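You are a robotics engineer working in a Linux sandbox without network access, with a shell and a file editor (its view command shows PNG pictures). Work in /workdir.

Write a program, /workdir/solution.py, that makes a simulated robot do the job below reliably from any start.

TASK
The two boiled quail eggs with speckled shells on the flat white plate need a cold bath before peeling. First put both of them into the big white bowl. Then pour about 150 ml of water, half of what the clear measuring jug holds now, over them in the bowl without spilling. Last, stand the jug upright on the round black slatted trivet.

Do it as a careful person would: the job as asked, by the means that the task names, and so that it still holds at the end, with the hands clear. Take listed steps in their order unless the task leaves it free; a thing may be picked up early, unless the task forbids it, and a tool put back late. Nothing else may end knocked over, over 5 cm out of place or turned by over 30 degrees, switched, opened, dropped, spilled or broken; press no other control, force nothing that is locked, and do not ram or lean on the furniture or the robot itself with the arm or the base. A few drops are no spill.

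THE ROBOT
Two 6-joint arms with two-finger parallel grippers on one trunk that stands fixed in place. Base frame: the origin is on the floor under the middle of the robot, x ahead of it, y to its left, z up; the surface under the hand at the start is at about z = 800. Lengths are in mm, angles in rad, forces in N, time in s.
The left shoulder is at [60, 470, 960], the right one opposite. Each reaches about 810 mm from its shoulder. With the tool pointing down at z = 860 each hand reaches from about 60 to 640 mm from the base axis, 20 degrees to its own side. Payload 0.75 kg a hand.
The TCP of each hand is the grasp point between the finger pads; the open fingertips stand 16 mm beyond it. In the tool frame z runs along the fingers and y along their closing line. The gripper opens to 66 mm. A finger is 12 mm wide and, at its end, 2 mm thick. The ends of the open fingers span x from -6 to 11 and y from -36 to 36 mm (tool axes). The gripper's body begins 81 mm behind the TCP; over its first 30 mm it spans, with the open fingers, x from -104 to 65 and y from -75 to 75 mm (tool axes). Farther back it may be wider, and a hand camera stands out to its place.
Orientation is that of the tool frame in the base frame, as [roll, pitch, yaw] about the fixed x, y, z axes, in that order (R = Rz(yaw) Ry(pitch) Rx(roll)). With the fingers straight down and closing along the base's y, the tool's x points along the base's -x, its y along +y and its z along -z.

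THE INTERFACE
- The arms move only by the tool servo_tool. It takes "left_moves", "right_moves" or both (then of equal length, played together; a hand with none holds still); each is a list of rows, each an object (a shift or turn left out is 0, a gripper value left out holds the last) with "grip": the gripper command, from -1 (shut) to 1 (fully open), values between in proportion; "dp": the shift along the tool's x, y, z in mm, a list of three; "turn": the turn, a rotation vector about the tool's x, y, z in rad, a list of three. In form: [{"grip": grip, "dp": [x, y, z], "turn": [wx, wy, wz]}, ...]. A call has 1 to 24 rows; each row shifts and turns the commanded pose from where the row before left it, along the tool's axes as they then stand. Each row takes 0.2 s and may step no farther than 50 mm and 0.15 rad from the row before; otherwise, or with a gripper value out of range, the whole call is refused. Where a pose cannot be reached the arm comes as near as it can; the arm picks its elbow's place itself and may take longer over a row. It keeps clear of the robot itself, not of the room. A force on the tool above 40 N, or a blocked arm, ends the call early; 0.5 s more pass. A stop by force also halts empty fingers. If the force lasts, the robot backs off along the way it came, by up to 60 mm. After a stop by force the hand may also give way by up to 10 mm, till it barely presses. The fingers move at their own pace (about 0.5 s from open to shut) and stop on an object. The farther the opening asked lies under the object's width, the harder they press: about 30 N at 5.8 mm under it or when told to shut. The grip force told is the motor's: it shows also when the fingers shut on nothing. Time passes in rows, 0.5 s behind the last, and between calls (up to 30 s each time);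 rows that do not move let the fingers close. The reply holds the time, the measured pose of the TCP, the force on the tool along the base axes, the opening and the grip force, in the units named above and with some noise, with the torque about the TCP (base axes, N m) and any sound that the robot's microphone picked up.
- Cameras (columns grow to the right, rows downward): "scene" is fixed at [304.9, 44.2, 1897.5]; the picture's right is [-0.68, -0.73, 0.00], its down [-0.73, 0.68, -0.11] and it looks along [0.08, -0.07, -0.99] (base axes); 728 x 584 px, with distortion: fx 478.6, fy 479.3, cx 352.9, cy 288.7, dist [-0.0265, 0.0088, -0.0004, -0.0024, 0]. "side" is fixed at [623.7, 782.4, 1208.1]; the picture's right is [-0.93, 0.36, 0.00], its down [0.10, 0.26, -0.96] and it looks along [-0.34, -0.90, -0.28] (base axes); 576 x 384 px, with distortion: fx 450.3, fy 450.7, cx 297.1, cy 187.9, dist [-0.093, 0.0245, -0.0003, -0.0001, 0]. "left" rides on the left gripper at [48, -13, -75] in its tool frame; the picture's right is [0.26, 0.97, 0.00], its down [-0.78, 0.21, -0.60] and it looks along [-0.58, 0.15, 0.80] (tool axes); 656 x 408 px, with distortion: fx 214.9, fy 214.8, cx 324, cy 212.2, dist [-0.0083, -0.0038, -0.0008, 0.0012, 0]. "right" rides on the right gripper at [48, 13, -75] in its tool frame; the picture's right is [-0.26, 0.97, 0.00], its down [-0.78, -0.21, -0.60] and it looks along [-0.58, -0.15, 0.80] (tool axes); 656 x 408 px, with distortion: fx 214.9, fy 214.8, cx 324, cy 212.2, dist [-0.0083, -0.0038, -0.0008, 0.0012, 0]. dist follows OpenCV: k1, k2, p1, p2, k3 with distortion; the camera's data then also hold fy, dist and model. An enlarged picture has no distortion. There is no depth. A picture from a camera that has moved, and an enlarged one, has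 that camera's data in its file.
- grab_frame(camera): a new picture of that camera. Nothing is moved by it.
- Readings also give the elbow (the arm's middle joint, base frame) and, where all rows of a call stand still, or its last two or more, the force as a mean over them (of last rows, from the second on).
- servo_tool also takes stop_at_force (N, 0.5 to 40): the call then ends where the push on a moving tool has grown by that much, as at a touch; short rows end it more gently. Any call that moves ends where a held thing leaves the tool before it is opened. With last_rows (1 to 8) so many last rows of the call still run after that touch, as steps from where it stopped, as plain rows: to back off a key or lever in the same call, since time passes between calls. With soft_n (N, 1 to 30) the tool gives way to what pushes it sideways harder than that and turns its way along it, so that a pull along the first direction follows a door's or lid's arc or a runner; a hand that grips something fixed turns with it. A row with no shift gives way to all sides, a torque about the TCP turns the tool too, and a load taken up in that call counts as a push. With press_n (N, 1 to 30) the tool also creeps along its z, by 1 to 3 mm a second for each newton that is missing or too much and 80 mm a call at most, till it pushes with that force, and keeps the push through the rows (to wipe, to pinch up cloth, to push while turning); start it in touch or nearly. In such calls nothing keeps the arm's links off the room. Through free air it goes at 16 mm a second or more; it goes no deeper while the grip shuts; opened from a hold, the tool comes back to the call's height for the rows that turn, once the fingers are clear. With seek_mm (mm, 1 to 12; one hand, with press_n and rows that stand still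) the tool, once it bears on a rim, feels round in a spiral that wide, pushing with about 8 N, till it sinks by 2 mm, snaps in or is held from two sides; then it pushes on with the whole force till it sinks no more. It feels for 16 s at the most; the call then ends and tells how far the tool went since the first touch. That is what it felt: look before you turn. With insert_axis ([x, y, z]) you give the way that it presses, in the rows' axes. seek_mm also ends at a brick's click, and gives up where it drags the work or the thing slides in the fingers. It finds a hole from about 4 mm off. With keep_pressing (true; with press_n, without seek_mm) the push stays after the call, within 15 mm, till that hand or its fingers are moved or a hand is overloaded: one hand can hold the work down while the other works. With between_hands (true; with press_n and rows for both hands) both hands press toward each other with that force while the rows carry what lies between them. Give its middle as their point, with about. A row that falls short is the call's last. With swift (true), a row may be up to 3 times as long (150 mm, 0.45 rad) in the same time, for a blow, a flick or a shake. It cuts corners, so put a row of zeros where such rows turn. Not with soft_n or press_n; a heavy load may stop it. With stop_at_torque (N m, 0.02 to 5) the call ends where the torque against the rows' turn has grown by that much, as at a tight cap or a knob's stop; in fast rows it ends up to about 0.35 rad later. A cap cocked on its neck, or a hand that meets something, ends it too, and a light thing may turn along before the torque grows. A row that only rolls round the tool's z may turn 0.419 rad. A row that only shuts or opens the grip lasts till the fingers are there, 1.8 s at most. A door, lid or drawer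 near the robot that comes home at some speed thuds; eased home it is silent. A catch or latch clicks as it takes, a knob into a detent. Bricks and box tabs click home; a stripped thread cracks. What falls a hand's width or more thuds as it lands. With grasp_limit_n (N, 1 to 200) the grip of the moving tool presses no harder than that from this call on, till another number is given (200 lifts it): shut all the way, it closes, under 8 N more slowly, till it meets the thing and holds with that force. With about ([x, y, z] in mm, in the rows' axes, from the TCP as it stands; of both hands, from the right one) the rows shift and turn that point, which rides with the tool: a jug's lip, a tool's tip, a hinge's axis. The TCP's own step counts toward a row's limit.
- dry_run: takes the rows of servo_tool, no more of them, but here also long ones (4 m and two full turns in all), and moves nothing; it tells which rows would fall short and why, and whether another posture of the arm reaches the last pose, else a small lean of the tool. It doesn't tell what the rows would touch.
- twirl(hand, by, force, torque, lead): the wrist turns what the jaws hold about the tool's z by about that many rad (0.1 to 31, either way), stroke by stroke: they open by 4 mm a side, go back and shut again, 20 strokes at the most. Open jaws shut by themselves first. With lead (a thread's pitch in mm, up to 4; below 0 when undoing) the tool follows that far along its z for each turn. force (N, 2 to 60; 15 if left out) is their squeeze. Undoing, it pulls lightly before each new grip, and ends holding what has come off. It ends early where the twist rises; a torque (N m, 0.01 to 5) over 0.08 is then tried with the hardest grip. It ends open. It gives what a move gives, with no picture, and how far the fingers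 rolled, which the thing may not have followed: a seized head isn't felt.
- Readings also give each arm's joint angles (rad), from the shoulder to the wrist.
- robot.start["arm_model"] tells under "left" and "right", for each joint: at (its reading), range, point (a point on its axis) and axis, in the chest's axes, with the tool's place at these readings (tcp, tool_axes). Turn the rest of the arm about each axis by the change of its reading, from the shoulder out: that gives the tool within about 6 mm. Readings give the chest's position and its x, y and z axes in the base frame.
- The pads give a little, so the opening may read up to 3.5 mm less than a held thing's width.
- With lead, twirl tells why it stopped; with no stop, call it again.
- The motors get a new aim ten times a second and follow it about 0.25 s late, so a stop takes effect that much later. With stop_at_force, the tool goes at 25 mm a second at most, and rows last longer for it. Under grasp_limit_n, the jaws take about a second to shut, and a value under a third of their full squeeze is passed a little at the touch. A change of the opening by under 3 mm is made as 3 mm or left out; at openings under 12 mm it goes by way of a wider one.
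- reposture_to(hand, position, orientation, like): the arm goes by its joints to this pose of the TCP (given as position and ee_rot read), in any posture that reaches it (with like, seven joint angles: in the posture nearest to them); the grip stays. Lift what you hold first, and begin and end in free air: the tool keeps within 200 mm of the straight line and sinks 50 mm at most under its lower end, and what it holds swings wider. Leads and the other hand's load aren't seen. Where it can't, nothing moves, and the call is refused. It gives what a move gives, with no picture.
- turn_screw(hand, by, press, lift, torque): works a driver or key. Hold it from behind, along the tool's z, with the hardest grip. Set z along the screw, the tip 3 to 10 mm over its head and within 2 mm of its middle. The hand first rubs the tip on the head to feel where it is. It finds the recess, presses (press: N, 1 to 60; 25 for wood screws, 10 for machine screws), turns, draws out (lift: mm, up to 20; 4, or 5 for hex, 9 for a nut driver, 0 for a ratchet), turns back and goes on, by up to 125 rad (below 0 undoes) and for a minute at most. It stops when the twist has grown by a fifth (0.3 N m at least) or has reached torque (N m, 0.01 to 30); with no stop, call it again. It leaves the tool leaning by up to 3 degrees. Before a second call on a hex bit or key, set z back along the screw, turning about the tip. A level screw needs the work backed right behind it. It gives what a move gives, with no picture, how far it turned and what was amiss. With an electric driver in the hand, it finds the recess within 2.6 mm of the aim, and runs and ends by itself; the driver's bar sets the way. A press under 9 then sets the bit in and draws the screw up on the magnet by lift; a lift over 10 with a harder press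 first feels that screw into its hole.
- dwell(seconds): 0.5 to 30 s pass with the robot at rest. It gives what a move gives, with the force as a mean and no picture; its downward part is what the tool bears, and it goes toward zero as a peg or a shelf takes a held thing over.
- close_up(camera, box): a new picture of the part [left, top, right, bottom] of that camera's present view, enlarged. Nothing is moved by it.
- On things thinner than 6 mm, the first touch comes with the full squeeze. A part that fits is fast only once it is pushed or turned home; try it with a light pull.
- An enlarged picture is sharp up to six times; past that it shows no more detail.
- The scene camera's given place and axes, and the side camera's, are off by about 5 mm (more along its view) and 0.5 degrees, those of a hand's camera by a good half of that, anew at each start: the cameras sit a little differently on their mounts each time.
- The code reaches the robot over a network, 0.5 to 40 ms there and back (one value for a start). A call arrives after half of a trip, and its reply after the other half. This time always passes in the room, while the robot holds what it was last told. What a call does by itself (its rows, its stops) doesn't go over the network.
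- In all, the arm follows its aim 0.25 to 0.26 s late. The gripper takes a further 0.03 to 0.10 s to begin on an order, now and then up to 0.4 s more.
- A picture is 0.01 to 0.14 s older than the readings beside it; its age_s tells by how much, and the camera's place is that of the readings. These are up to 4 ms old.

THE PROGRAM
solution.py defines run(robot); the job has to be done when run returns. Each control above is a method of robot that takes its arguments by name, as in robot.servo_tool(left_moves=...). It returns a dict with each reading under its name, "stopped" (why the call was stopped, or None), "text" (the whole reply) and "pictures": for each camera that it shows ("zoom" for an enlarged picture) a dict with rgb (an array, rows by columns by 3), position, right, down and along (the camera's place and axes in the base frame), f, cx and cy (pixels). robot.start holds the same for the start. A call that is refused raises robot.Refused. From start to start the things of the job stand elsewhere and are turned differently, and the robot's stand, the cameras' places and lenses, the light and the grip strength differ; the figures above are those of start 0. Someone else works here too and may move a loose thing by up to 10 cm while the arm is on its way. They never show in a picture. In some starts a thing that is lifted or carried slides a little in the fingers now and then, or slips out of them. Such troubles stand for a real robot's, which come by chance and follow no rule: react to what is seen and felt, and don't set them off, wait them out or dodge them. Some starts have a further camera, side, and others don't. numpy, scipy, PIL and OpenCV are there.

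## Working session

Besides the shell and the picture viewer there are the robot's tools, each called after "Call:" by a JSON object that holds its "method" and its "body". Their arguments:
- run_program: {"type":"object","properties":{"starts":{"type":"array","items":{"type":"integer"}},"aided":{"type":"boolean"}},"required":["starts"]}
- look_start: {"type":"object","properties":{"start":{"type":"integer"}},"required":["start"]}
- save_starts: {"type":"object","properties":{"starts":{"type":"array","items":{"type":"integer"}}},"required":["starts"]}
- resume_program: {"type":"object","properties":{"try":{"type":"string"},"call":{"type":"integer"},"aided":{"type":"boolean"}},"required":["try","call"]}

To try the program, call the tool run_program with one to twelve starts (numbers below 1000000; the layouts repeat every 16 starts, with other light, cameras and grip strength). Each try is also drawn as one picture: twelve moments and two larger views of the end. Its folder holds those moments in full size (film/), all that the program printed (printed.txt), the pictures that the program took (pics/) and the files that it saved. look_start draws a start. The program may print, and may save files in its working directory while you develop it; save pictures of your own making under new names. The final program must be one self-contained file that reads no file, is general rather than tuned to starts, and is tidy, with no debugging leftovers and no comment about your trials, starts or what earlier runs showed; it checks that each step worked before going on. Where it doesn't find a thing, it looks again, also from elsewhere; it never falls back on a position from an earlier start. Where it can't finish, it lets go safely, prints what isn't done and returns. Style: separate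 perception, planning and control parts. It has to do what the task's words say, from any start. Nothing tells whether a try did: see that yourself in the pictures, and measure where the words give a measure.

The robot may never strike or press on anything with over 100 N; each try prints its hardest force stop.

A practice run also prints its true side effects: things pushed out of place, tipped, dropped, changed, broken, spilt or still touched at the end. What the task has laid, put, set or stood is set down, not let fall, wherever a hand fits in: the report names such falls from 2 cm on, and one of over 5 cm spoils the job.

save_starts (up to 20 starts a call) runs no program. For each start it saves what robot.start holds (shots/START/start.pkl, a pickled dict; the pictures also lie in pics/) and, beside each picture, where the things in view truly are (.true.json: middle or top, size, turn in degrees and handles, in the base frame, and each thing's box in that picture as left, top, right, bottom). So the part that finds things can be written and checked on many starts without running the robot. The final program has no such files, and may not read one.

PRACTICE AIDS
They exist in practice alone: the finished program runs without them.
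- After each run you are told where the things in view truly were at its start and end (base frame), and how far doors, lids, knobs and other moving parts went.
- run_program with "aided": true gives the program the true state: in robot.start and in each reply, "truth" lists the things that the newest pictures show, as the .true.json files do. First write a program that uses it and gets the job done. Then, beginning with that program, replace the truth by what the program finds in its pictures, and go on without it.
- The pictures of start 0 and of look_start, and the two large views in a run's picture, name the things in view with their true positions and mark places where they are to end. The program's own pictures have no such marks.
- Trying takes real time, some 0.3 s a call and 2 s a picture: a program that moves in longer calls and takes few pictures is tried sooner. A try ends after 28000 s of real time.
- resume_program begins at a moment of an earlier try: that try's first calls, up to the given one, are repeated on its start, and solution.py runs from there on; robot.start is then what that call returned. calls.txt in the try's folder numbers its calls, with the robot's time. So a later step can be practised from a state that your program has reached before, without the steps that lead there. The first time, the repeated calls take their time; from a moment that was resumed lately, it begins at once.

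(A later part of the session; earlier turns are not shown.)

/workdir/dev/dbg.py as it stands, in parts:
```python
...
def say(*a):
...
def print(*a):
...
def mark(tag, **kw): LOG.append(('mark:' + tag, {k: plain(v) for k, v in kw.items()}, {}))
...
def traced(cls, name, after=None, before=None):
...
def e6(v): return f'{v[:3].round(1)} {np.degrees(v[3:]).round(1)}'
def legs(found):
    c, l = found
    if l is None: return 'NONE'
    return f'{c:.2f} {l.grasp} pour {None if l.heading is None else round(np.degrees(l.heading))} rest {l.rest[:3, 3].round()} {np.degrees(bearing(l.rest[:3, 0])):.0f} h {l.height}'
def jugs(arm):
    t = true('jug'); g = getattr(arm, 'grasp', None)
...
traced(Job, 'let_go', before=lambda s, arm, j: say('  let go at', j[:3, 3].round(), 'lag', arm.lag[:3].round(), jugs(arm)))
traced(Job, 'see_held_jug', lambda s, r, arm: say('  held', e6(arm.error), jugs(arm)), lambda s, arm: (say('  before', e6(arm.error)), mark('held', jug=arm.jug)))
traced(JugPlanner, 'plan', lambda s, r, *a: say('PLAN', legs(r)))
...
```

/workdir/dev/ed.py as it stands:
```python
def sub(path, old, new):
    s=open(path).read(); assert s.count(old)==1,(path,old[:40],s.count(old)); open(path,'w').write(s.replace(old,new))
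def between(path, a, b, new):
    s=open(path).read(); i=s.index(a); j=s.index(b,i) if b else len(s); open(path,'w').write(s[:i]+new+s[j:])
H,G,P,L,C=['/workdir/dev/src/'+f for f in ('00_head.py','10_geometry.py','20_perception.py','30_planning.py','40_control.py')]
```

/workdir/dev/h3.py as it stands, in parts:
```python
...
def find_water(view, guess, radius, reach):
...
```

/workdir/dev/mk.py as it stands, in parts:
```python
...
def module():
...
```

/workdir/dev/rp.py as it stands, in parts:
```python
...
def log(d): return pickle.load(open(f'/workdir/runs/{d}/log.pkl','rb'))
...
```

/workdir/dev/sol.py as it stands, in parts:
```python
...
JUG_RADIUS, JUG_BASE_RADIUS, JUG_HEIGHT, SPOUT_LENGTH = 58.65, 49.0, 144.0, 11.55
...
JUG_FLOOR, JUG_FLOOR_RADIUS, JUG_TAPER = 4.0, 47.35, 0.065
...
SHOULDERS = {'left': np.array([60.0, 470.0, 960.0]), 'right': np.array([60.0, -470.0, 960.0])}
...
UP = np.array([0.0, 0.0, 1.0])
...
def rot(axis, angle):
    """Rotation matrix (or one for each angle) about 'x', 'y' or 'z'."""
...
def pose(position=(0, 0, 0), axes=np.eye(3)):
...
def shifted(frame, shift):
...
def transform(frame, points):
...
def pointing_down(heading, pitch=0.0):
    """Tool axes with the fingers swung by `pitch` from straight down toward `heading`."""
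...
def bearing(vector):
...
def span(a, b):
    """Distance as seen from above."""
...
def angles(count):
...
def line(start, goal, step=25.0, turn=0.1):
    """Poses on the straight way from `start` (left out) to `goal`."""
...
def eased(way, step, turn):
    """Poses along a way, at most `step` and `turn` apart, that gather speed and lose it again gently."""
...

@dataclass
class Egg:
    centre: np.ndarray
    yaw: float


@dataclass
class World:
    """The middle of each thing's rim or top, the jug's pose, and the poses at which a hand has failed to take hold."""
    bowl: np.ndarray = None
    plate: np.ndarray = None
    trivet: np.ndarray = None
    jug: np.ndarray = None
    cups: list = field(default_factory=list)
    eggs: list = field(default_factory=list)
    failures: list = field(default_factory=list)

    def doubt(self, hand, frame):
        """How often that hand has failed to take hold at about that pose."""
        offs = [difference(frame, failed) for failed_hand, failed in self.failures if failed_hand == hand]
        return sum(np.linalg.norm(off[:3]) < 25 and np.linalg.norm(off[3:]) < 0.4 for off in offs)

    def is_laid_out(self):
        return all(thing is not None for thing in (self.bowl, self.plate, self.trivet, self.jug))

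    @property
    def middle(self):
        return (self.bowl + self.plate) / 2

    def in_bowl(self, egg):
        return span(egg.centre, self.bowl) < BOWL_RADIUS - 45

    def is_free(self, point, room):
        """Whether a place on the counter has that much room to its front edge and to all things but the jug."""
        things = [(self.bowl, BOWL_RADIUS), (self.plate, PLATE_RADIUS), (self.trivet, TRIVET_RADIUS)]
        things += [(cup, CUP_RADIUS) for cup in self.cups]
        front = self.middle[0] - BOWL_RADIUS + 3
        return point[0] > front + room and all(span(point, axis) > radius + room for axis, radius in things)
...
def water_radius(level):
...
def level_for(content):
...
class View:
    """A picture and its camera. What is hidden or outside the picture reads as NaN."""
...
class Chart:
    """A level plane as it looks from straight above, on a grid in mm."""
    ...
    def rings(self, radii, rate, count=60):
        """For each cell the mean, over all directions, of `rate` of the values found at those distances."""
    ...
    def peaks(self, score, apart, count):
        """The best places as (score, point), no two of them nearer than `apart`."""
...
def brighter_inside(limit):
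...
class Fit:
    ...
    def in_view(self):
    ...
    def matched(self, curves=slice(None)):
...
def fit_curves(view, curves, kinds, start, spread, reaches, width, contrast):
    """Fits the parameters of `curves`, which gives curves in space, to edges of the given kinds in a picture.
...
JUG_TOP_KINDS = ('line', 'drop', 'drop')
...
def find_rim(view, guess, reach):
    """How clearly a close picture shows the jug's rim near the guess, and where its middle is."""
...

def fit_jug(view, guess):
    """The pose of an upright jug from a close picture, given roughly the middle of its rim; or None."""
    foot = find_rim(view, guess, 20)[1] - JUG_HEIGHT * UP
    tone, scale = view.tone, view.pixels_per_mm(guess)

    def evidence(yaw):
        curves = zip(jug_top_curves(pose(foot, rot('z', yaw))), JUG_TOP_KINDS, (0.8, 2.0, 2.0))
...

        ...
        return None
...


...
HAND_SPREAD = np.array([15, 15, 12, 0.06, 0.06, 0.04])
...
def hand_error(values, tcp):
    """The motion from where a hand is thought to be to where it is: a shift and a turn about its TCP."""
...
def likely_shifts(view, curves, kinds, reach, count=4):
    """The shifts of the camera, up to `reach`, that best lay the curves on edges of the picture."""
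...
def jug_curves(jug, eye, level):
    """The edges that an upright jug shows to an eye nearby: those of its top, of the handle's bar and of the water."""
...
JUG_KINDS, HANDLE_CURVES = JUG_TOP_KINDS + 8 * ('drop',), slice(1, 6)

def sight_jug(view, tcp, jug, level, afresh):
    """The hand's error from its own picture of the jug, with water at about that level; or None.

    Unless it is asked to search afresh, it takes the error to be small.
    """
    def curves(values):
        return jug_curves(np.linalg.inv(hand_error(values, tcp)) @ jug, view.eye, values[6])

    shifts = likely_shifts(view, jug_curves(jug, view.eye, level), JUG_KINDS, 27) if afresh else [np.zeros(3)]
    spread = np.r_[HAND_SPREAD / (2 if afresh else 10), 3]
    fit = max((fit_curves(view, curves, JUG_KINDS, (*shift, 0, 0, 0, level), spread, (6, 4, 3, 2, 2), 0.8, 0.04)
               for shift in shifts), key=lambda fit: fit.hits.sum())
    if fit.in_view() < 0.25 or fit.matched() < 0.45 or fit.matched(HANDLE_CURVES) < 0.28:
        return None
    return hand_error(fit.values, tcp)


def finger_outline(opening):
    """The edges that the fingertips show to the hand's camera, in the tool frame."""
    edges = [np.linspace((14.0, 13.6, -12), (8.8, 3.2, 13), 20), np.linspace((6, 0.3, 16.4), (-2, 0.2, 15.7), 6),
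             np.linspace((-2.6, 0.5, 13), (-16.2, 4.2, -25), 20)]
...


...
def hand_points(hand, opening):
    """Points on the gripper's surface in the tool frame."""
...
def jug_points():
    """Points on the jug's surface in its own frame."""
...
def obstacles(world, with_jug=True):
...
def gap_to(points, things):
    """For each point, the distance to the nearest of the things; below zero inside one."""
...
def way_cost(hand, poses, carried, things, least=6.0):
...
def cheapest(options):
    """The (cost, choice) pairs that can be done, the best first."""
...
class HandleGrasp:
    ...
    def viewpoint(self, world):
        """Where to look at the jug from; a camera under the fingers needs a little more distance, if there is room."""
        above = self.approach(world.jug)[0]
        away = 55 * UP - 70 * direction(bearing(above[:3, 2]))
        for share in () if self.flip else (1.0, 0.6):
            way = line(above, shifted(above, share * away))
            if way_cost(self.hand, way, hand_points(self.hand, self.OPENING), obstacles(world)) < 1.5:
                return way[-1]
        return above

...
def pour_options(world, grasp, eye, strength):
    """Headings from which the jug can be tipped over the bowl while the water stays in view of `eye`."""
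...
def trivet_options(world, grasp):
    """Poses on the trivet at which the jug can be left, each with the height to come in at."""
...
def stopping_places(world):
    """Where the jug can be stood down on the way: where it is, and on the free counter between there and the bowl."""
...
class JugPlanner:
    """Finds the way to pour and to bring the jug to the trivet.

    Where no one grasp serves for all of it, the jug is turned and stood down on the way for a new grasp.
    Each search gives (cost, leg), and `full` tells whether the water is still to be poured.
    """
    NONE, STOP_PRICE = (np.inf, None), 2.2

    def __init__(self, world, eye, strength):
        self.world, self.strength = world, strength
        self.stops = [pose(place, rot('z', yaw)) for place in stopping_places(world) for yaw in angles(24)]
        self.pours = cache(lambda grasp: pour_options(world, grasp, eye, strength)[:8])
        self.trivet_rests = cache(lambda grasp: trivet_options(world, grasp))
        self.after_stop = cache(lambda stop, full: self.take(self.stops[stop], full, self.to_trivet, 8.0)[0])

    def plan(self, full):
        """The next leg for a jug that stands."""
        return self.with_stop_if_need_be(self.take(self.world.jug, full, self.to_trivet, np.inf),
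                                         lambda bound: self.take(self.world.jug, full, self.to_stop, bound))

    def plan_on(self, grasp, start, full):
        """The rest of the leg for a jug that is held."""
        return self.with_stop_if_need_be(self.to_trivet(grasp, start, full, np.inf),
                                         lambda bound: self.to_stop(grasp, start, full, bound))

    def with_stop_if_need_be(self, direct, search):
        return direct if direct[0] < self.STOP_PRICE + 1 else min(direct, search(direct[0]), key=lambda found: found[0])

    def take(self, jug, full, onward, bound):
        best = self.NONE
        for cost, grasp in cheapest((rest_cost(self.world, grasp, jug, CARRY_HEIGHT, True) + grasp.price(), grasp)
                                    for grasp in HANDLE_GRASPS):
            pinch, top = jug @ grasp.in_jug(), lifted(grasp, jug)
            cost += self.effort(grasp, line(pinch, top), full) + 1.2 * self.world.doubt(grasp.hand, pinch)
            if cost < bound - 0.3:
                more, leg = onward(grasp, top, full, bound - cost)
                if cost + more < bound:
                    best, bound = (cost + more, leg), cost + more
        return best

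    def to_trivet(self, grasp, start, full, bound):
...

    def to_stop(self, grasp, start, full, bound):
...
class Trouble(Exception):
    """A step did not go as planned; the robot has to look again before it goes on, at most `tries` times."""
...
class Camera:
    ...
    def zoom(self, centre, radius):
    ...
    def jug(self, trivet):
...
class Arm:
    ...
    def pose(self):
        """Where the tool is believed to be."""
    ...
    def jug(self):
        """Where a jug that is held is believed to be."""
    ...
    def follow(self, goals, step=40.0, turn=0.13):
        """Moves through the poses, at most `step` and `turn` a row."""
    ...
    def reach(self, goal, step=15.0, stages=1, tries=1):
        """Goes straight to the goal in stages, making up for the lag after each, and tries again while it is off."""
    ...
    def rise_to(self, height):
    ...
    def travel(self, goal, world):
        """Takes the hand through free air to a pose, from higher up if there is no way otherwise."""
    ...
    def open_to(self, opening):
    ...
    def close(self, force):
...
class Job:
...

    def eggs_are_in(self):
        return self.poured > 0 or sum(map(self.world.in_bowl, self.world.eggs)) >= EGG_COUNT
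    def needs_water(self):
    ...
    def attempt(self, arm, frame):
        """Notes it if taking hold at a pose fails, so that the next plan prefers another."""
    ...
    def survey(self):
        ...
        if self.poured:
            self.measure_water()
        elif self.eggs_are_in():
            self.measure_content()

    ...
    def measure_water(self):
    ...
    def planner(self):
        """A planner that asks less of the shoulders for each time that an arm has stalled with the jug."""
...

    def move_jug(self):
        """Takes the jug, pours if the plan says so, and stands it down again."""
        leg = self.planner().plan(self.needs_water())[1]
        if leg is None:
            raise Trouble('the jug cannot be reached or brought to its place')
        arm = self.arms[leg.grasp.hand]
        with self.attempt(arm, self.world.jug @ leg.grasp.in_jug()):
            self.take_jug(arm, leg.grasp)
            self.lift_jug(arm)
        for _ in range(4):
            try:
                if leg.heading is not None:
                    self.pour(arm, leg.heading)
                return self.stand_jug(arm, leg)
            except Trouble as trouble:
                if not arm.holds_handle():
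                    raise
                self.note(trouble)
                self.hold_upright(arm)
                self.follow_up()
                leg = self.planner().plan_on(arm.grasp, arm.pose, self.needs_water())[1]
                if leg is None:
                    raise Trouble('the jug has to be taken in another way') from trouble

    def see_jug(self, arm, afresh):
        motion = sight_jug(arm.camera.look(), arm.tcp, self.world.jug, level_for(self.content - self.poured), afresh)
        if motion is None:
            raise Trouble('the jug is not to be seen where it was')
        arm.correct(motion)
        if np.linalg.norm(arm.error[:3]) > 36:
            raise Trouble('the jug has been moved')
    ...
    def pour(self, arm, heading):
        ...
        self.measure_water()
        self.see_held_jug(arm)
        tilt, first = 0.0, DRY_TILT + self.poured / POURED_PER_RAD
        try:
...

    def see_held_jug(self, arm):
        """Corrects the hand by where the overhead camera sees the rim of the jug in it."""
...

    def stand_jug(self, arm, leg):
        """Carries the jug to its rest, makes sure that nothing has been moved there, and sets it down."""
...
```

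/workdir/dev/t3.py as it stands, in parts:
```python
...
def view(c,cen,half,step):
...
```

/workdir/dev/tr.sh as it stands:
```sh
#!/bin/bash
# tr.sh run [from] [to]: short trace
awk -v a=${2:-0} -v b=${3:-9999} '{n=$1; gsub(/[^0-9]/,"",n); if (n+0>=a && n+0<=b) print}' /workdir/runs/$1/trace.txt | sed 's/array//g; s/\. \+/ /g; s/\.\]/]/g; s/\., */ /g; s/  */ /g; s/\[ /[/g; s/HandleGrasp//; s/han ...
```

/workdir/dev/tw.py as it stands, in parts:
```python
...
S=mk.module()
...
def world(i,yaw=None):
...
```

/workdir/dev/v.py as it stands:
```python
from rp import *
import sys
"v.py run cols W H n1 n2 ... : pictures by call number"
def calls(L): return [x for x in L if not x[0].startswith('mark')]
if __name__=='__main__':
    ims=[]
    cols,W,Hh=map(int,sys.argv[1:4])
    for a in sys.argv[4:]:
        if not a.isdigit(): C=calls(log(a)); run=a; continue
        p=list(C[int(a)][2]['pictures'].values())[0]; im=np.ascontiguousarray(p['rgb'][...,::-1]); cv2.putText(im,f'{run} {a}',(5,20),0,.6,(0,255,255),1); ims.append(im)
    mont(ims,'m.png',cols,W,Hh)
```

View /workdir/dev/m.png

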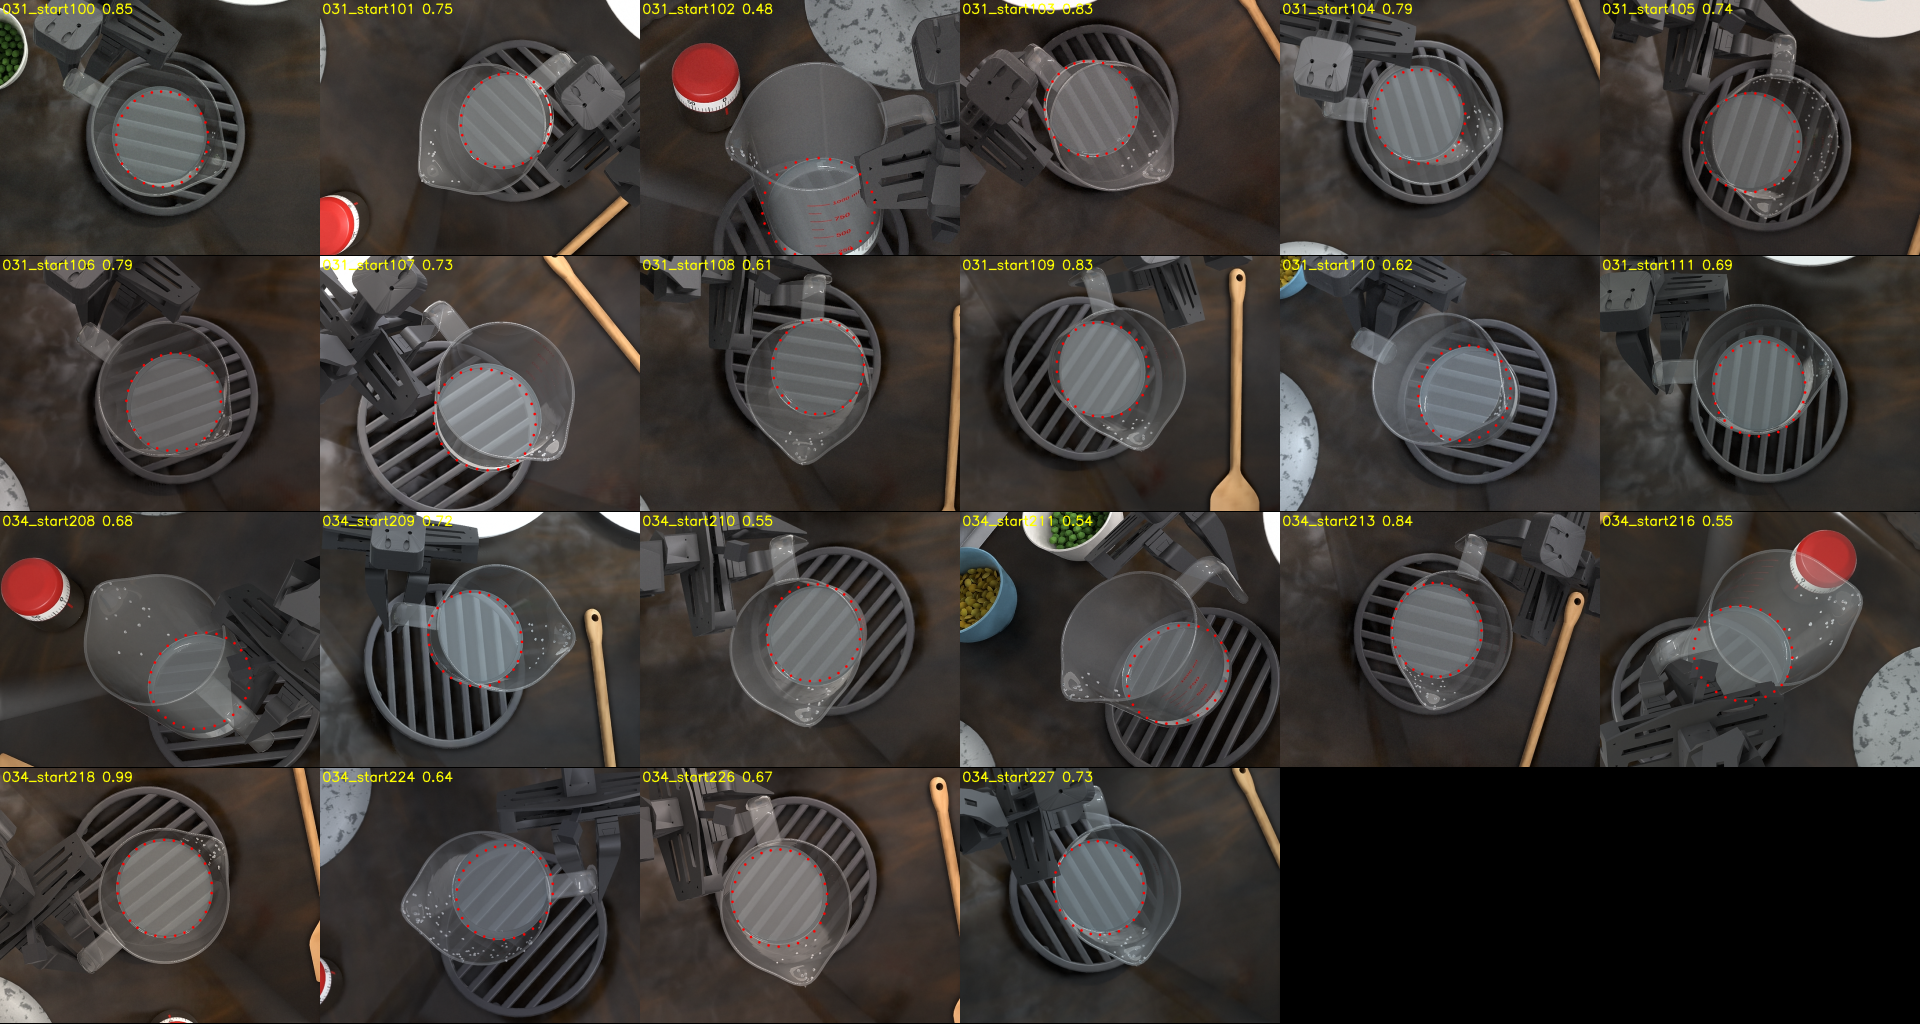

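```bash
cd /workdir/dev; cat > e1.py <<'E'
from ed import *
sub(P,'''def fit_jug(view, guess):''','''def find_water(view, guess, level, reach):
    """How clearly a close picture shows the pale disc of a jug's water near the guess, and where its middle is."""
    chart = Chart(view, view.tone, guess, water_radius(level) + reach + 5, 1.0)
    return chart.peaks(chart.rings(water_radius(level) + np.array([-3, 3]), brighter_inside(0.25)), 1, 1)[0]


def fit_jug(view, guess):''')
sub(C,'''    def eggs_are_in(self):''','''    @property
    def level(self):
        return level_for(self.content - self.poured)

    def eggs_are_in(self):''')
sub(C,"self.world.jug, level_for(self.content - self.poured), afresh)","self.world.jug, self.level, afresh)")
sub(C,'''        self.measure_water()
        self.see_held_jug(arm)
''','''        self.measure_water()
        self.see_held_rim(arm)
''')
between(C,"    def see_held_jug(self, arm):","    def stand_jug(",'''    def see_held_rim(self, arm):
        """Corrects the hand by where the overhead camera sees the rim of the jug in it."""
        rim = transform(arm.jug, JUG_HEIGHT * UP)[0]
        clearness, seen = find_rim(self.overhead.zoom(rim, 115), rim, 40)
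        if clearness > 0.18 and span(seen, rim) < 40:
            arm.error[:3] += seen - rim

    def see_held_foot(self, arm):
        """Corrects the hand by the water in the jug, which shows where the foot is even if the jug hangs askew."""
        water = transform(arm.jug, self.level * UP)[0]
        clearness, seen = find_water(self.overhead.zoom(water, 115), water, self.level, 45)
        if clearness > 0.4 and span(seen, water) < 50:
            arm.error[:3] += seen - water
        else:
            self.see_held_rim(arm)

''')
sub(C,"        self.see_held_jug(arm)\n        self.lower_jug","        self.see_held_foot(arm)\n        self.lower_jug")
sub('/workdir/dev/dbg.py',"traced(Job, 'see_held_jug',","traced(Job, 'see_held_foot', lambda s, r, arm: say('  foot', e6(arm.error), jugs(arm)), lambda s, arm: (say('  before', e6(arm.error)), mark('held', jug=arm.jug)))\ntraced(Job, 'see_held_rim',")
E
python e1.py; python -c "import mk; mk.module()"; ./tr.sh 034_start225 70 1000; cat ../runs/034_start225/calls.txt | sed -n 80,100p; python v.py 3 600 480 034_start225 $(python - <<'E'
from v import *
C=calls(log('034_start225')); print(*[i for i,c in enumerate(C) if c[2].get('pictures') and i>76][:9])
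E
)
```

```text
[74] SURVEY bowl [369 164 898] plate [379 404 818] trivet [612 134 818] jug [366 -115 800] -62 eggs [([374 185]), ([357 151])] cups 2
[74] PLAN 5.46 ('right', side=1, pitch=0.96, skew=0.0, flip=False) pour None rest [325 -42 800] 30 h 935.0
[77] error right [-3 12.3 3 ] [-2 -1.8 -0.3] at [209 -77 1074]
[77] content 276
[78] reach [275 -56 1015] miss [0.4 1.1 -4.4] [0.4 0.5 0.1] lag [0 1 -4] w 27.9
[80] reach [275 -56 925] miss [-2.6 1.1 5.9] [0.4 -0 0.2] lag [-5 -1 2] w 27.9
[81] error right [0.6 11 -1.1] [-0.9 -2.6 -0.4] at [281 -59 915]
[81] content 276
[84] reach [320 -32 889] miss [1.6 -0.2 -0.7] [0.3 0.2 -0.3] lag [-0 4 1] w 27.9
[86] closed 9.9
[87] reach [320 -32 924] miss [-1 8.2 18.8] [2.5 -1.9 1.2] lag [-1 7 26] w 10.1
[88] STOP stopped in row 10 (right hand): the held thing left the tool; the commanded pose is now the measured one
[88] PRINT AGAIN the right arm was stopped.
[95] SURVEY bowl [369 164 898] plate [379 404 818] trivet [612 133 818] jug [358 -58 800] -83 eggs [([374 185]), ([358 151])] cups 2
[95] PLAN NONE
[95] PRINT AGAIN the jug cannot be reached or brought to its place.
[101] SURVEY bowl [369 164 898] plate [379 404 818] trivet [612 133 818] jug [357 -58 800] -83 eggs [([374 185]), ([358 151])] cups 2
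[101] PLAN NONE
[101] PRINT AGAIN the jug cannot be reached or brought to its place.
[107] SURVEY bowl [369 164 898] plate [379 404 818] trivet [612 134 818] jug [357 -58 800] -83 eggs [([374 185]), ([358 151])] cups 2
[107] PLAN NONE
[107] PRINT AGAIN the jug cannot be reached or brought to its place.
[113] SURVEY bowl [369 164 898] plate [379 404 818] trivet [612 133 818] jug [357 -58 800] -83 eggs [([374 185]), ([358 151])] cups 2
[113] PLAN NONE
[113] PRINT AGAIN the jug cannot be reached or brought to its place.
[119] SURVEY bowl [369 164 898] plate [379 404 818] trivet [612 134 818] jug [357 -58 800] -83 eggs [([374 185]), ([358 151])] cups 2
[119] PLAN NONE
[119] PRINT AGAIN the jug cannot be reached or brought to its place.
[119] PRINT Not done: the water is not poured; the jug is not on the trivet.
80 145.6 s servo_tool
81 145.6 s grab_frame
82 147.4 s servo_tool
83 148.6 s servo_tool
84 149.8 s servo_tool
85 150.7 s servo_tool
86 151.8 s dwell
87 153.9 s servo_tool
88 156.9 s servo_tool
89 162.3 s servo_tool
90 162.3 s grab_frame
91 164.1 s close_up
92 164.4 s close_up
93 164.8 s close_up
94 164.8 s close_up
95 164.9 s close_up
96 165.5 s grab_frame
97 167.2 s close_up
98 167.5 s close_up
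99 167.8 s close_up
100 167.9 s close_up
```

View /workdir/dev/m.png

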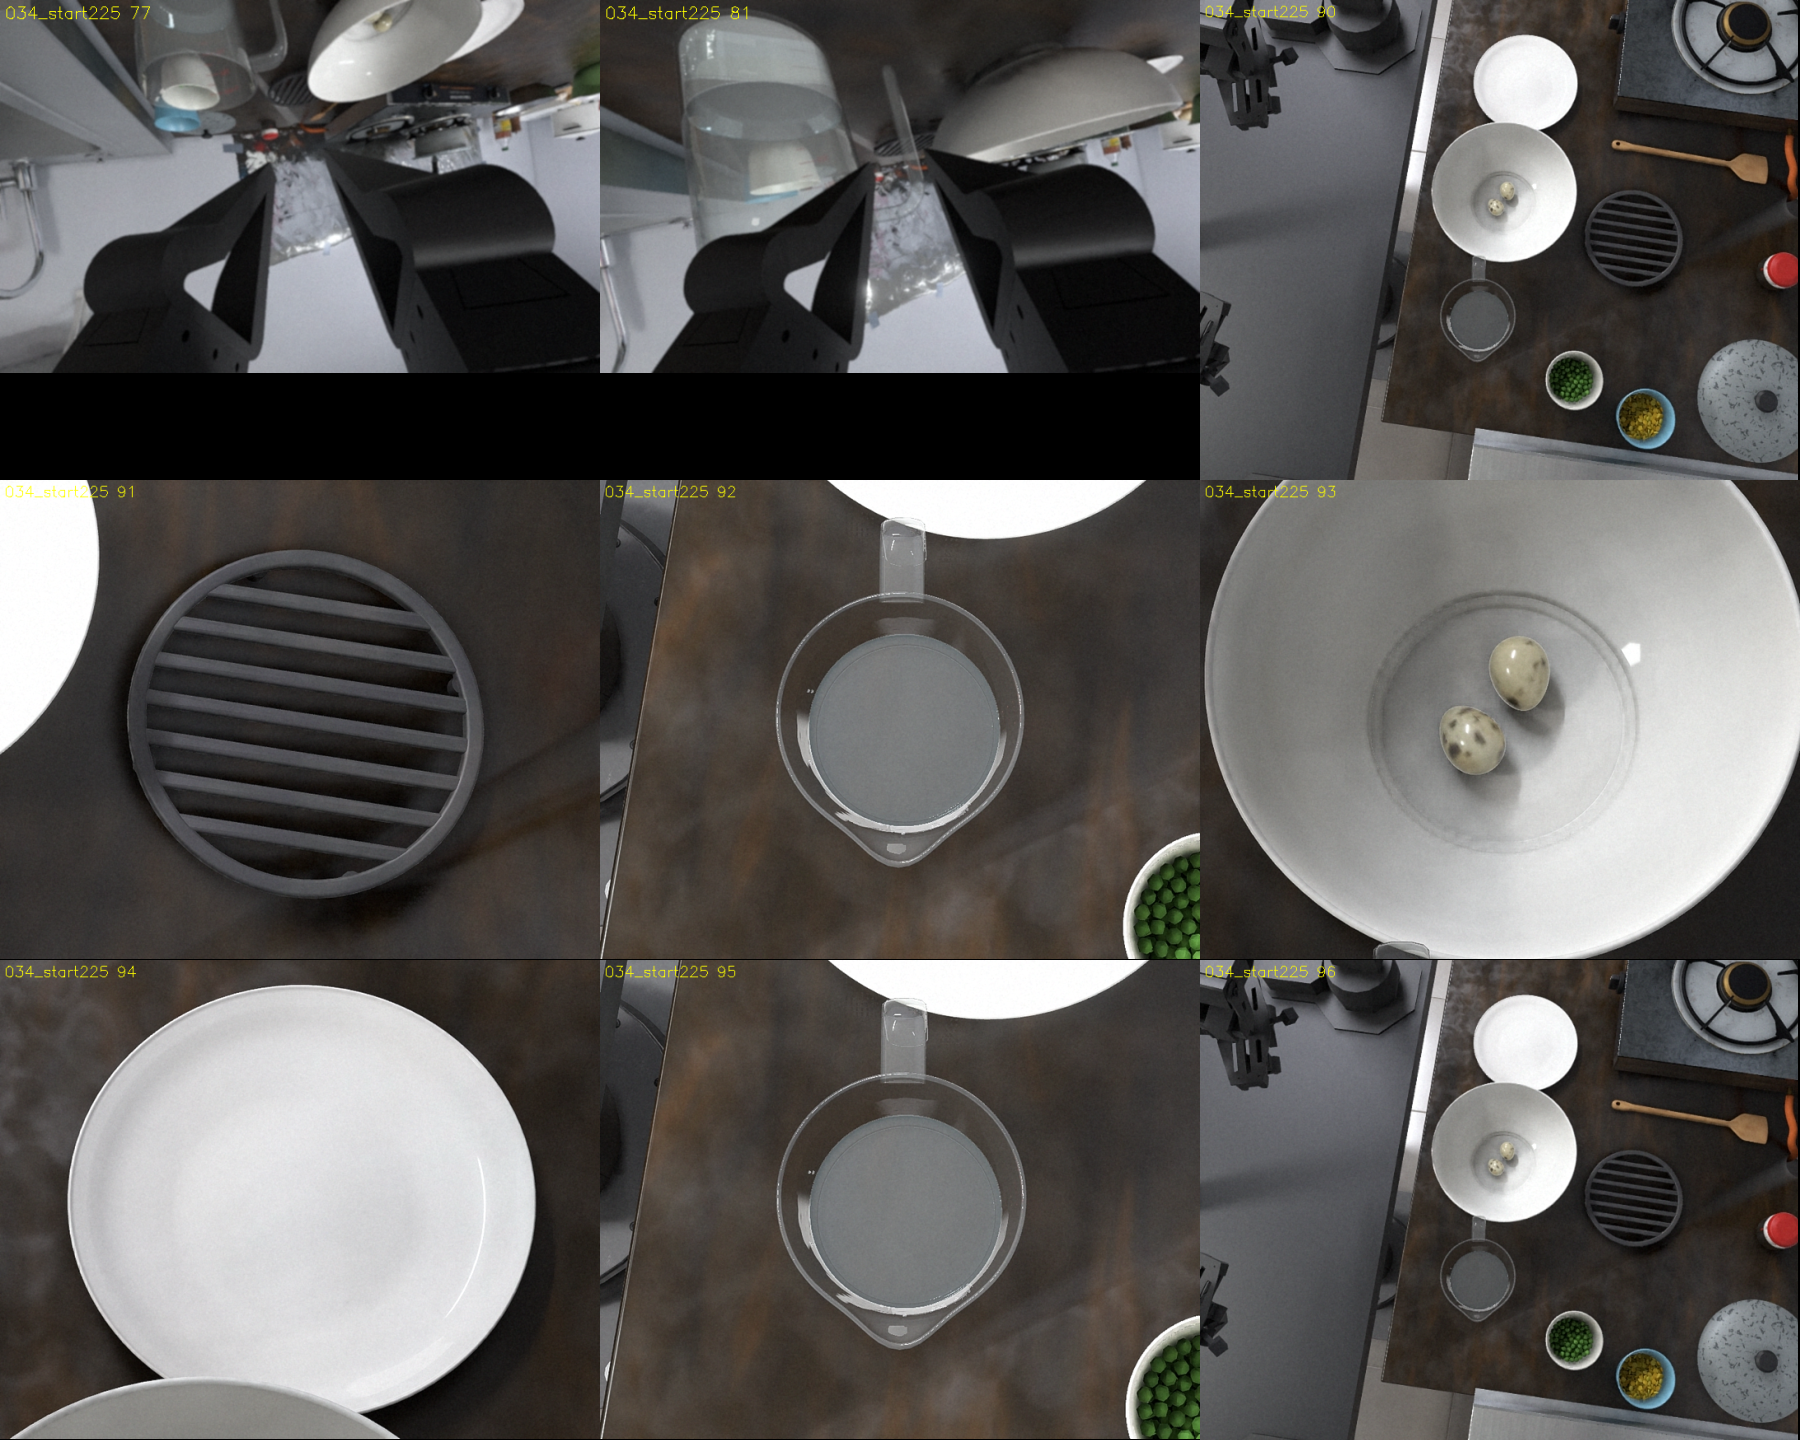

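```bash
cd /workdir/dev; cat t4.py; cat tw.py; cat > t9.py <<'E'
from v import *
import time
L=log('034_start225'); W=[kw['world'] for n,kw,r in L if n=='mark:survey'][-1]
W['eggs']=[S.Egg(**e) for e in W['eggs']]; w=S.World(**W); eye=S.View(L[0][2]['pictures']['scene']).eye
pl=S.JugPlanner(w,eye,S.SHOULDER_STRENGTH); j0=w.jug
for k in range(-12,12):
    t=time.time(); w.jug=j0@S.pose(axes=S.rot('z',k*np.pi/12))
    c,l=pl.plan(True)
    print(k*15,round(c,2),l and (l.grasp,l.heading),round(S.gap_to(S.transform(w.jug,S.jug_points()),S.obstacles(w,False)).min()),round(time.time()-t,1),flush=True)
E
python t9.py
```

```text
from tw import *
import time,sys
for i in map(int,sys.argv[1:]):
    w,eye=world(i); t=time.time(); c,l=S.JugPlanner(w,eye,S.SHOULDER_STRENGTH).plan(True)
    print(i,show(c,l,w),round(time.time()-t,1),flush=True)
    if l is not None and l.rest[2,3]<810:
        print('     moved',(l.rest[:3,3]-w.jug[:3,3]).round()); w.jug=l.rest; t=time.time(); c,l=S.JugPlanner(w,eye,S.SHOULDER_STRENGTH).plan(l.heading is None); print('     then',show(c,l,w),round(time.time()-t,1))
import pickle,numpy as np,mk
S=mk.module()
TR=pickle.load(open('/workdir/dev/truth.pkl','rb'))
CUP={1:(530,-140),3:(580,-290),5:(530,-190),13:(530,-140)}
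PL={3:(430,250),6:(380,100),10:(380,100)}
def world(i,yaw=None):
    T=TR[i]['T']; j=T['measuring jug'][0]; y=np.radians(j['yaw'] if yaw is None else yaw)
    c=np.array(j['centre'])-15*S.direction(y)
    cup=T['cup of peas'][0]['centre'][:2] if 'cup of peas' in T else CUP[i]
    pl=T['side plate'][0]['centre'] if 'side plate' in T else PL[i]
    w=S.World(bowl=S.at_height(T['serving bowl'][0]['centre'],S.BOWL_RIM),plate=S.at_height(pl,S.PLATE_RIM),trivet=S.at_height(T['trivet'][0]['centre'],818),
      jug=S.pose(S.at_height(c,800),S.rot('z',y+np.pi)),cups=[S.at_height(cup,874),S.at_height(np.add(cup,[125,-45]),874)],
      eggs=[S.Egg(np.array(e['centre']),np.radians(e['yaw'])) for e in T.get('quail egg',[])])
    return w,TR[i]['eye']
def show(cost,leg,w):
    if leg is None: return 'NONE'
    g=leg.grasp
    return f"cost {cost:.2f} {g.hand} side {g.side} pitch {g.pitch} skew {g.skew} flip {g.flip} pour {None if leg.heading is None else round(np.degrees(leg.heading))} restyaw {np.degrees(S.bearing(leg.rest[:3,0])):.0f} off {S.span(leg.rest[:3,3],w.trivet):.0f} h {leg.height}"
-180 6.69 (HandleGrasp(hand='right', side=-1, pitch=0.96, skew=0.0, flip=False), None) 44 18.1
-165 6.77 (HandleGrasp(hand='right', side=-1, pitch=0.96, skew=0.0, flip=False), None) 42 2.4
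-150 8.17 (HandleGrasp(hand='right', side=-1, pitch=0.96, skew=-0.12, flip=False), None) 43 0.9
-135 7.35 (HandleGrasp(hand='right', side=-1, pitch=0.96, skew=0.0, flip=False), None) 39 1.3
-120 6.97 (HandleGrasp(hand='right', side=-1, pitch=0.96, skew=0.0, flip=False), None) 38 2.0
-105 7.22 (HandleGrasp(hand='right', side=-1, pitch=0.96, skew=0.0, flip=True), None) 41 2.0
-90 6.05 (HandleGrasp(hand='left', side=1, pitch=0.87, skew=0.12, flip=True), np.float64(-3.141592653589793)) 44 2.2
-75 4.2 (HandleGrasp(hand='left', side=1, pitch=0.87, skew=0.0, flip=True), np.float64(-1.5707963267948966)) 42 1.1
-60 inf None 39 0.1
-45 inf None 17 0.2
-30 inf None 1 0.3
-15 inf None -3 0.3
0 inf None -3 0.4
15 inf None 6 0.5
30 5.15 (HandleGrasp(hand='right', side=1, pitch=0.96, skew=0.0, flip=False), None) 25 9.4
45 4.45 (HandleGrasp(hand='left', side=-1, pitch=0.87, skew=0.12, flip=True), np.float64(0.0)) 44 1.9
60 2.09 (HandleGrasp(hand='left', side=-1, pitch=0.87, skew=0.0, flip=True), np.float64(0.0)) 42 0.2
75 3.21 (HandleGrasp(hand='left', side=-1, pitch=0.87, skew=0.12, flip=False), np.float64(-0.2617993877991496)) 43 2.1
90 2.27 (HandleGrasp(hand='left', side=-1, pitch=0.87, skew=-0.12, flip=False), np.float64(-0.2617993877991496)) 44 0.3
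105 4.42 (HandleGrasp(hand='right', side=1, pitch=0.96, skew=0.0, flip=False), None) 42 2.8
120 3.6 (HandleGrasp(hand='left', side=-1, pitch=0.96, skew=0.0, flip=False), np.float64(-0.2617993877991496)) 43 4.4
135 4.46 (HandleGrasp(hand='right', side=1, pitch=0.96, skew=0.0, flip=False), None) 44 5.5
150 4.64 (HandleGrasp(hand='right', side=1, pitch=0.96, skew=0.0, flip=False), None) 42 4.8
165 6.66 (HandleGrasp(hand='right', side=-1, pitch=0.96, skew=0.0, flip=False), None) 43 2.5
```

```bash
cd /workdir/dev; cat > t10.py <<'E'
from tw import *
import sys,time
for i in map(int,sys.argv[1:]):
    w,eye=world(i); j0=w.jug; pl=S.JugPlanner(w,eye,S.SHOULDER_STRENGTH); o=[]
    for k in range(12):
        w.jug=S.pose(j0[:3,3],S.rot('z',k*np.pi/6)); c,l=pl.plan(True); o.append('  - ' if l is None else f'{c:4.1f}')
    print(f'{i:2d}',j0[:2,3].round(),(j0[:2,3]-w.bowl[:2]).round(),f'{np.degrees(S.bearing(j0[:3,0]))%360:4.0f} |',' '.join(o),flush=True)
E
(timeout 560 python t10.py 0 1 2 3 4 5 6 7 > o1.txt &  timeout 560 python t10.py 8 9 10 11 12 13 14 15 > o2.txt; wait); cat o1.txt o2.txt
```

```text
 0 [ 290. -295.] [ -73. -239.]   90 |   -    -   1.0  2.0  1.7  1.1  1.1  1.1  2.5  2.2  1.3   - 
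 1 [ 366. -119.] [  -4. -279.]  298 |  5.1  5.1  5.4  6.1  8.4  7.1  9.6  9.0  6.9  5.5  5.5  7.2
 2 [ 342. -369.] [ -28. -229.]   76 |  0.8  0.6  1.7  3.1  1.0  1.1  1.5  1.5   -    -   2.4  2.1
 3 [ 386. -306.] [ -34. -316.]  226 |  0.8  0.7  0.7  1.6  2.7  1.1  1.0  1.5  1.5  1.2  1.5  1.1
 4 [ 328. -334.] [ -42. -294.]  111 |  1.1  0.6  1.4  2.2  1.2  1.0  1.0  1.0  1.2  1.1  1.3  2.1
 5 [ 355. -161.] [ -15. -271.]  167 |  5.2  5.2  5.4  5.6 11.1  6.0  7.3  7.1 14.9  5.5  5.4  9.8
 6 [ 320. -419.] [ -50. -279.]  161 |  1.5  1.0  2.2  3.0  1.2  1.7  1.3  1.9  2.4  1.1   -   3.7
 7 [ 339. -310.] [ -31. -270.]  280 |  1.3  0.8  0.9  1.6  1.2  1.2  1.6  1.5  1.8  1.2  1.2  1.7
 8 [ 323. -428.] [ -47. -288.]  160 |  1.1  0.7  2.1  1.9  1.1  1.1  1.1  1.2  1.5  1.1   -   2.6
 9 [ 375. -247.] [   5. -307.]  329 |  1.8  0.9  0.9  2.5  2.3  1.4   -   2.7  2.7  2.1  2.6  2.9
10 [ 370. -440.] [   0. -300.]   89 |  0.7  0.7  1.7  2.5  1.4  1.2   -   1.9  1.5  1.1  2.2  1.7
11 [ 327. -353.] [ -54. -279.]  281 |  1.9  1.0  2.3  4.5  2.8  2.5  1.8  2.3  2.8  1.6  2.2   - 
12 [ 354. -183.] [ -16. -243.]  337 |  1.5  1.1  1.0  1.0  7.0  1.5  2.8  2.5  5.0   -   2.6 10.5
13 [ 349. -159.] [ -21. -309.]  257 |  4.6  4.6  4.9  7.1  9.6  7.1  7.3  8.3  5.2  5.0  5.0  7.0
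14 [ 346. -288.] [ -24. -248.]   43 |  0.8  0.7  0.7  1.2  1.5  1.2  2.0  1.8  2.2  7.5  1.3  1.8
15 [ 377. -234.] [   7. -244.]   34 |  0.7  0.6  0.6  0.6  2.0  3.9  2.5  1.9   -    -   1.7  2.1
```

```bash
cd /workdir/dev; cat > e1.py <<'E'
from ed import *
between(P,"def sight_jug(view, tcp, jug, level, afresh):","def finger_outline(",'''def sight_jug(view, tcp, jug, level, afresh):
    """The hand's error from its own picture of the jug, with water at about that level; or None.

    Unless it is asked to search afresh, it takes the error to be small. From over the jug only its top is of use.
    """
    count = len(JUG_TOP_KINDS if span(view.eye, jug[:3, 3]) < 105 else JUG_KINDS)

    def curves(values):
        return jug_curves(np.linalg.inv(hand_error(values, tcp)) @ jug, view.eye, values[6])[:count]

    shifts = likely_shifts(view, curves(np.r_[np.zeros(6), level]), JUG_KINDS, 27) if afresh else [np.zeros(3)]
    spread = np.r_[HAND_SPREAD / (2 if afresh else 10), 3]
    fit = max((fit_curves(view, curves, JUG_KINDS, (*shift, 0, 0, 0, level), spread, (6, 4, 3, 2, 2), 0.8, 0.04)
               for shift in shifts), key=lambda fit: fit.hits.sum())
    if fit.in_view() < 0.25 or fit.matched() < 0.45 or (count > 3 and fit.matched(HANDLE_CURVES) < 0.28):
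        return None
    return hand_error(fit.values, tcp)


''')
sub(L,'''        """Where to look at the jug from; a camera under the fingers needs a little more distance, if there is room."""
''','''        """Where to look at the jug from; a camera under the fingers draws back and looks down, if there is room."""
''')
sub(L,'''        for share in () if self.flip else (1.0, 0.6):
            way = line(above, shifted(above, share * away))
''','''        for share, nod in () if self.flip else itertools.product((1.0, 0.6, 0.0), (0.25, 0.12)):
            way = line(above, shifted(above, share * away) @ pose(axes=rot('y', nod)))
''')
sub(L,'''@dataclass
class Leg:''','''@dataclass
class Turn:
    """Turning the jug on the spot by a pinch across its rim: the tool's poses, and how the jug is left."""
    hand: str
    way: list
    rest: np.ndarray

    OPENING = 40.0

    @property
    def above(self):
        return shifted(self.way[0], 70 * UP)


def turn_options(world):
    """For each heading to which the jug can be turned without its handle meeting anything, the easiest turn."""
    things = obstacles(world, with_jug=False)
    pinches = [pose(axes=rot('z', place)) @ pose((JUG_RADIUS - 2, 0, JUG_HEIGHT - 8), rot('y', JUG_TAPER))
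               @ pose(axes=pointing_down(side * np.pi / 2))
               for place, side in itertools.product((-2.1, -1.55, -1.0, 1.0, 1.55, 2.1), (-1, 1))]

    def option(jugs, hand, pinch):
        turn = Turn(hand, list(jugs @ pinch), jugs[-1])
        cost = way_cost(hand, [turn.above, *turn.way], hand_points(hand, Turn.OPENING), things)
        return cost + 0.03 * len(jugs) + 0.6 * world.doubt(hand, turn.way[0]), turn

    options = []
    for sense, count in itertools.product((-1, 1), range(6, 37, 3)):
        jugs = np.array([world.jug @ pose(axes=rot('z', sense * np.radians(5 * step))) for step in range(count + 1)])
        gaps = gap_to(transform(jugs, jug_points()), things).min(1)
        if gaps.min() > min(gaps[0], 8) - 1:
            options += cheapest(option(jugs, hand, pinch) for hand in SHOULDERS for pinch in pinches)[:1]
    return cheapest(options)


@dataclass
class Leg:''')
between(L,'''    Where no one grasp serves for all of it''',"    def take(self, jug, full, onward, bound):",'''    Where no one grasp serves for all of it, the jug is turned and stood down on the way for a new grasp.
    Where the handle is hard to get at, the jug is first turned on the spot.
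    Each search gives (cost, step), and `full` tells whether the water is still to be poured.
    """
    NONE, STOP_PRICE, TURN_PRICE = (np.inf, None), 2.2, 5.5

    def __init__(self, world, eye, strength):
        self.world, self.strength = world, strength
        self.stops = [pose(place, rot('z', yaw)) for place in stopping_places(world) for yaw in angles(24)]
        self.pours = cache(lambda grasp: pour_options(world, grasp, eye, strength)[:8])
        self.trivet_rests = cache(lambda grasp: trivet_options(world, grasp))
        self.after_stop = cache(lambda stop, full: self.take(self.stops[stop], full, self.to_trivet, 8.0)[0])

    def plan(self, full):
        """The next leg or turn for a jug that stands."""
        best = self.first_leg(self.world.jug, full, np.inf)
        if best[0] > self.TURN_PRICE + 1.5:
            for cost, turn in turn_options(self.world):
                cost += self.TURN_PRICE
                cost += self.first_leg(turn.rest, full, best[0] - cost)[0]
                best = min(best, (cost, turn), key=lambda found: found[0])
        return best

    def first_leg(self, jug, full, bound):
        return self.with_stop_if_need_be(self.take(jug, full, self.to_trivet, bound),
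                                         lambda direct: self.take(jug, full, self.to_stop, min(bound, direct)))

    def plan_on(self, grasp, start, full):
        """The rest of the leg for a jug that is held."""
        return self.with_stop_if_need_be(self.to_trivet(grasp, start, full, np.inf),
                                         lambda direct: self.to_stop(grasp, start, full, direct))

    def with_stop_if_need_be(self, direct, search):
        return direct if direct[0] < self.STOP_PRICE + 1 else min(direct, search(direct[0]), key=lambda found: found[0])

''')
between(C,"    def move_jug(self):","        with self.attempt(arm, self.world.jug @",'''    def move_jug(self):
        step = self.planner().plan(self.needs_water())[1]
        if step is None:
            raise Trouble('the jug cannot be reached or brought to its place', tries=2)
        if isinstance(step, Turn):
            self.turn_jug(step)
        else:
            self.use_jug(step)

    def turn_jug(self, turn):
        """Pinches the rim and turns the jug where it stands."""
        arm, pinch = self.arms[turn.hand], turn.way[0]
        arm.grasp = None
        arm.open_to(turn.OPENING)
        with self.attempt(arm, pinch):
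            arm.travel(turn.above, self.world)
            self.see_jug(arm, afresh=True)
            try:
                arm.reach(shifted(pinch, 38 * UP), tries=2)
                arm.reach(pinch, 8, stages=2, tries=2)
                arm.close(15)
                arm.follow(eased(turn.way, 6, 0.06))
            finally:
                arm.open_to(turn.OPENING)
                arm.rise_to(turn.above[2, 3])

    def use_jug(self, leg):
        """Takes the jug, pours if the plan says so, and stands it down again."""
        arm = self.arms[leg.grasp.hand]
''')
sub('/workdir/dev/dbg.py',"    if l is None: return 'NONE'\n","    if l is None: return 'NONE'\n    if isinstance(l, Turn): return f'{c:.2f} TURN {l.hand} {len(l.way) * 5 - 5} to {np.degrees(bearing(l.rest[:3, 0])):.0f} at {l.way[0][:3, 3].round()}'\n")
sub('/workdir/dev/tw.py',"    g=leg.grasp\n","    if isinstance(leg,S.Turn): return f'cost {cost:.2f} TURN {leg.hand} {len(leg.way)*5-5}'\n    g=leg.grasp\n")
E
python e1.py; cat > t9.py <<'E'
from v import *
import time
L=log('034_start225'); W=[kw['world'] for n,kw,r in L if n=='mark:survey'][-1]
W['eggs']=[S.Egg(**e) for e in W['eggs']]; w=S.World(**W); eye=S.View(L[0][2]['pictures']['scene']).eye
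t=time.time(); o=S.turn_options(w); print(time.time()-t,[(round(c,2),u.hand,round(np.degrees(S.bearing(u.rest[:3,0])))) for c,u in o])
c,u=S.JugPlanner(w,eye,S.SHOULDER_STRENGTH).plan(True); print(c,u.hand,np.degrees(S.bearing(u.rest[:3,0])),u.way[0].round(2),time.time()-t)
E
python t9.py; cat mkx.py; cat j4.py
```

```text
0.41156601905822754 [(np.float64(0.21), 'right', -113), (np.float64(0.21), 'right', -53), (np.float64(0.3), 'right', -128), (np.float64(0.3), 'right', -38), (np.float64(0.39), 'right', -143), (np.float64(0.39), 'right', -23), (np.float64(0.48), 'right', -158), (np.float64(0.48), 'right', -8), (np.float64(0.57), 'right', 7), (np.float64(0.59), 'right', -173), (np.float64(0.66), 'right', 22), (np.float64(0.75), 'right', 37), (np.float64(0.84), 'right', 52), (np.float64(0.94), 'right', 172), (np.float64(0.95), 'right', 67), (np.float64(1.24), 'right', 157), (np.float64(1.31), 'right', 82), (np.float64(1.33), 'right', 142), (np.float64(1.42), 'right', 127), (np.float64(1.84), 'right', 97), (np.float64(1.91), 'right', 112)]
7.978888282368482 right -22.525270979931634 [[  0.15  -0.99   0.06 301.47]
 [ -0.99  -0.15   0.01 -66.33]
 [  0.    -0.06  -1.   936.  ]
 [  0.     0.     0.     1.  ]] 44.766003131866455
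"""mkx.py run body.py: experiment script that has the logged calls of a run as CALLS"""
import pickle,sys
L=[x for x in pickle.load(open(f'/workdir/runs/{sys.argv[1]}/log.pkl','rb')) if not x[0].startswith('mark')]
import numpy as np
def pl(v):
    if isinstance(v,dict): return {k:pl(x) for k,x in v.items()}
    if isinstance(v,(list,tuple)): return [pl(x) for x in v]
    if isinstance(v,np.generic): return v.item()
    return v
import mk
open('/workdir/solution.py','w').write(mk.source()+'\n\nCALLS='+repr([(n,pl(kw)) for n,kw,_ in L])+'\n'+open(sys.argv[2]).read())
from v import *
import sys
def jug_looks(run):
    L=log(run); last=None
    for i,(n,kw,r) in enumerate(L):
        if 'left_position' in r: last=r
        if n=='mark:jug':
            h=kw['hand']; p=L[i+1][2]['pictures'][h]; rd=reading(last,h); v=handview(p,last,h); bel=S.plus(rd,kw['error']); v.move(bel@np.linalg.inv(rd))
            yield kw,p,v,rd,bel
if __name__=='__main__':
  orig=S.fit_curves; fits=[]
  def fc(*a,**k): f=orig(*a,**k); fits.append(f); return f
  S.fit_curves=fc
  ims=[]
  for run in sys.argv[1:]:
    for kw,p,v,rd,bel in jug_looks(run):
        jug=kw['world']['jug']; r=S.sight_jug(v,bel[:3,3],jug,44.5,kw['afresh']); f=max(fits,key=lambda f:f.hits.sum()); fits.clear()
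        mo=S.hand_error(f.values,bel[:3,3])
        print(run,r is not None,e6(S.difference(mo@bel,rd)),f.values[6].round(1),f'view {f.in_view():.2f} all {f.matched():.2f} handle {f.matched(S.HANDLE_CURVES):.2f}',f.hits)
        v.move(mo); im=cv2.resize(bgr(S.View(p),g=.75),None,fx=2,fy=2,interpolation=cv2.INTER_CUBIC)
        for cu in S.jug_curves(jug,v.eye,f.values[6]):
            for q in v.project(cu): cv2.circle(im,tuple(np.clip(q*2+.5,-9,9999).round().astype(int)),1,(0,255,0),-1)
        ims.append(im[:520])
  mont(ims,'m.png',2,1000,400)
```

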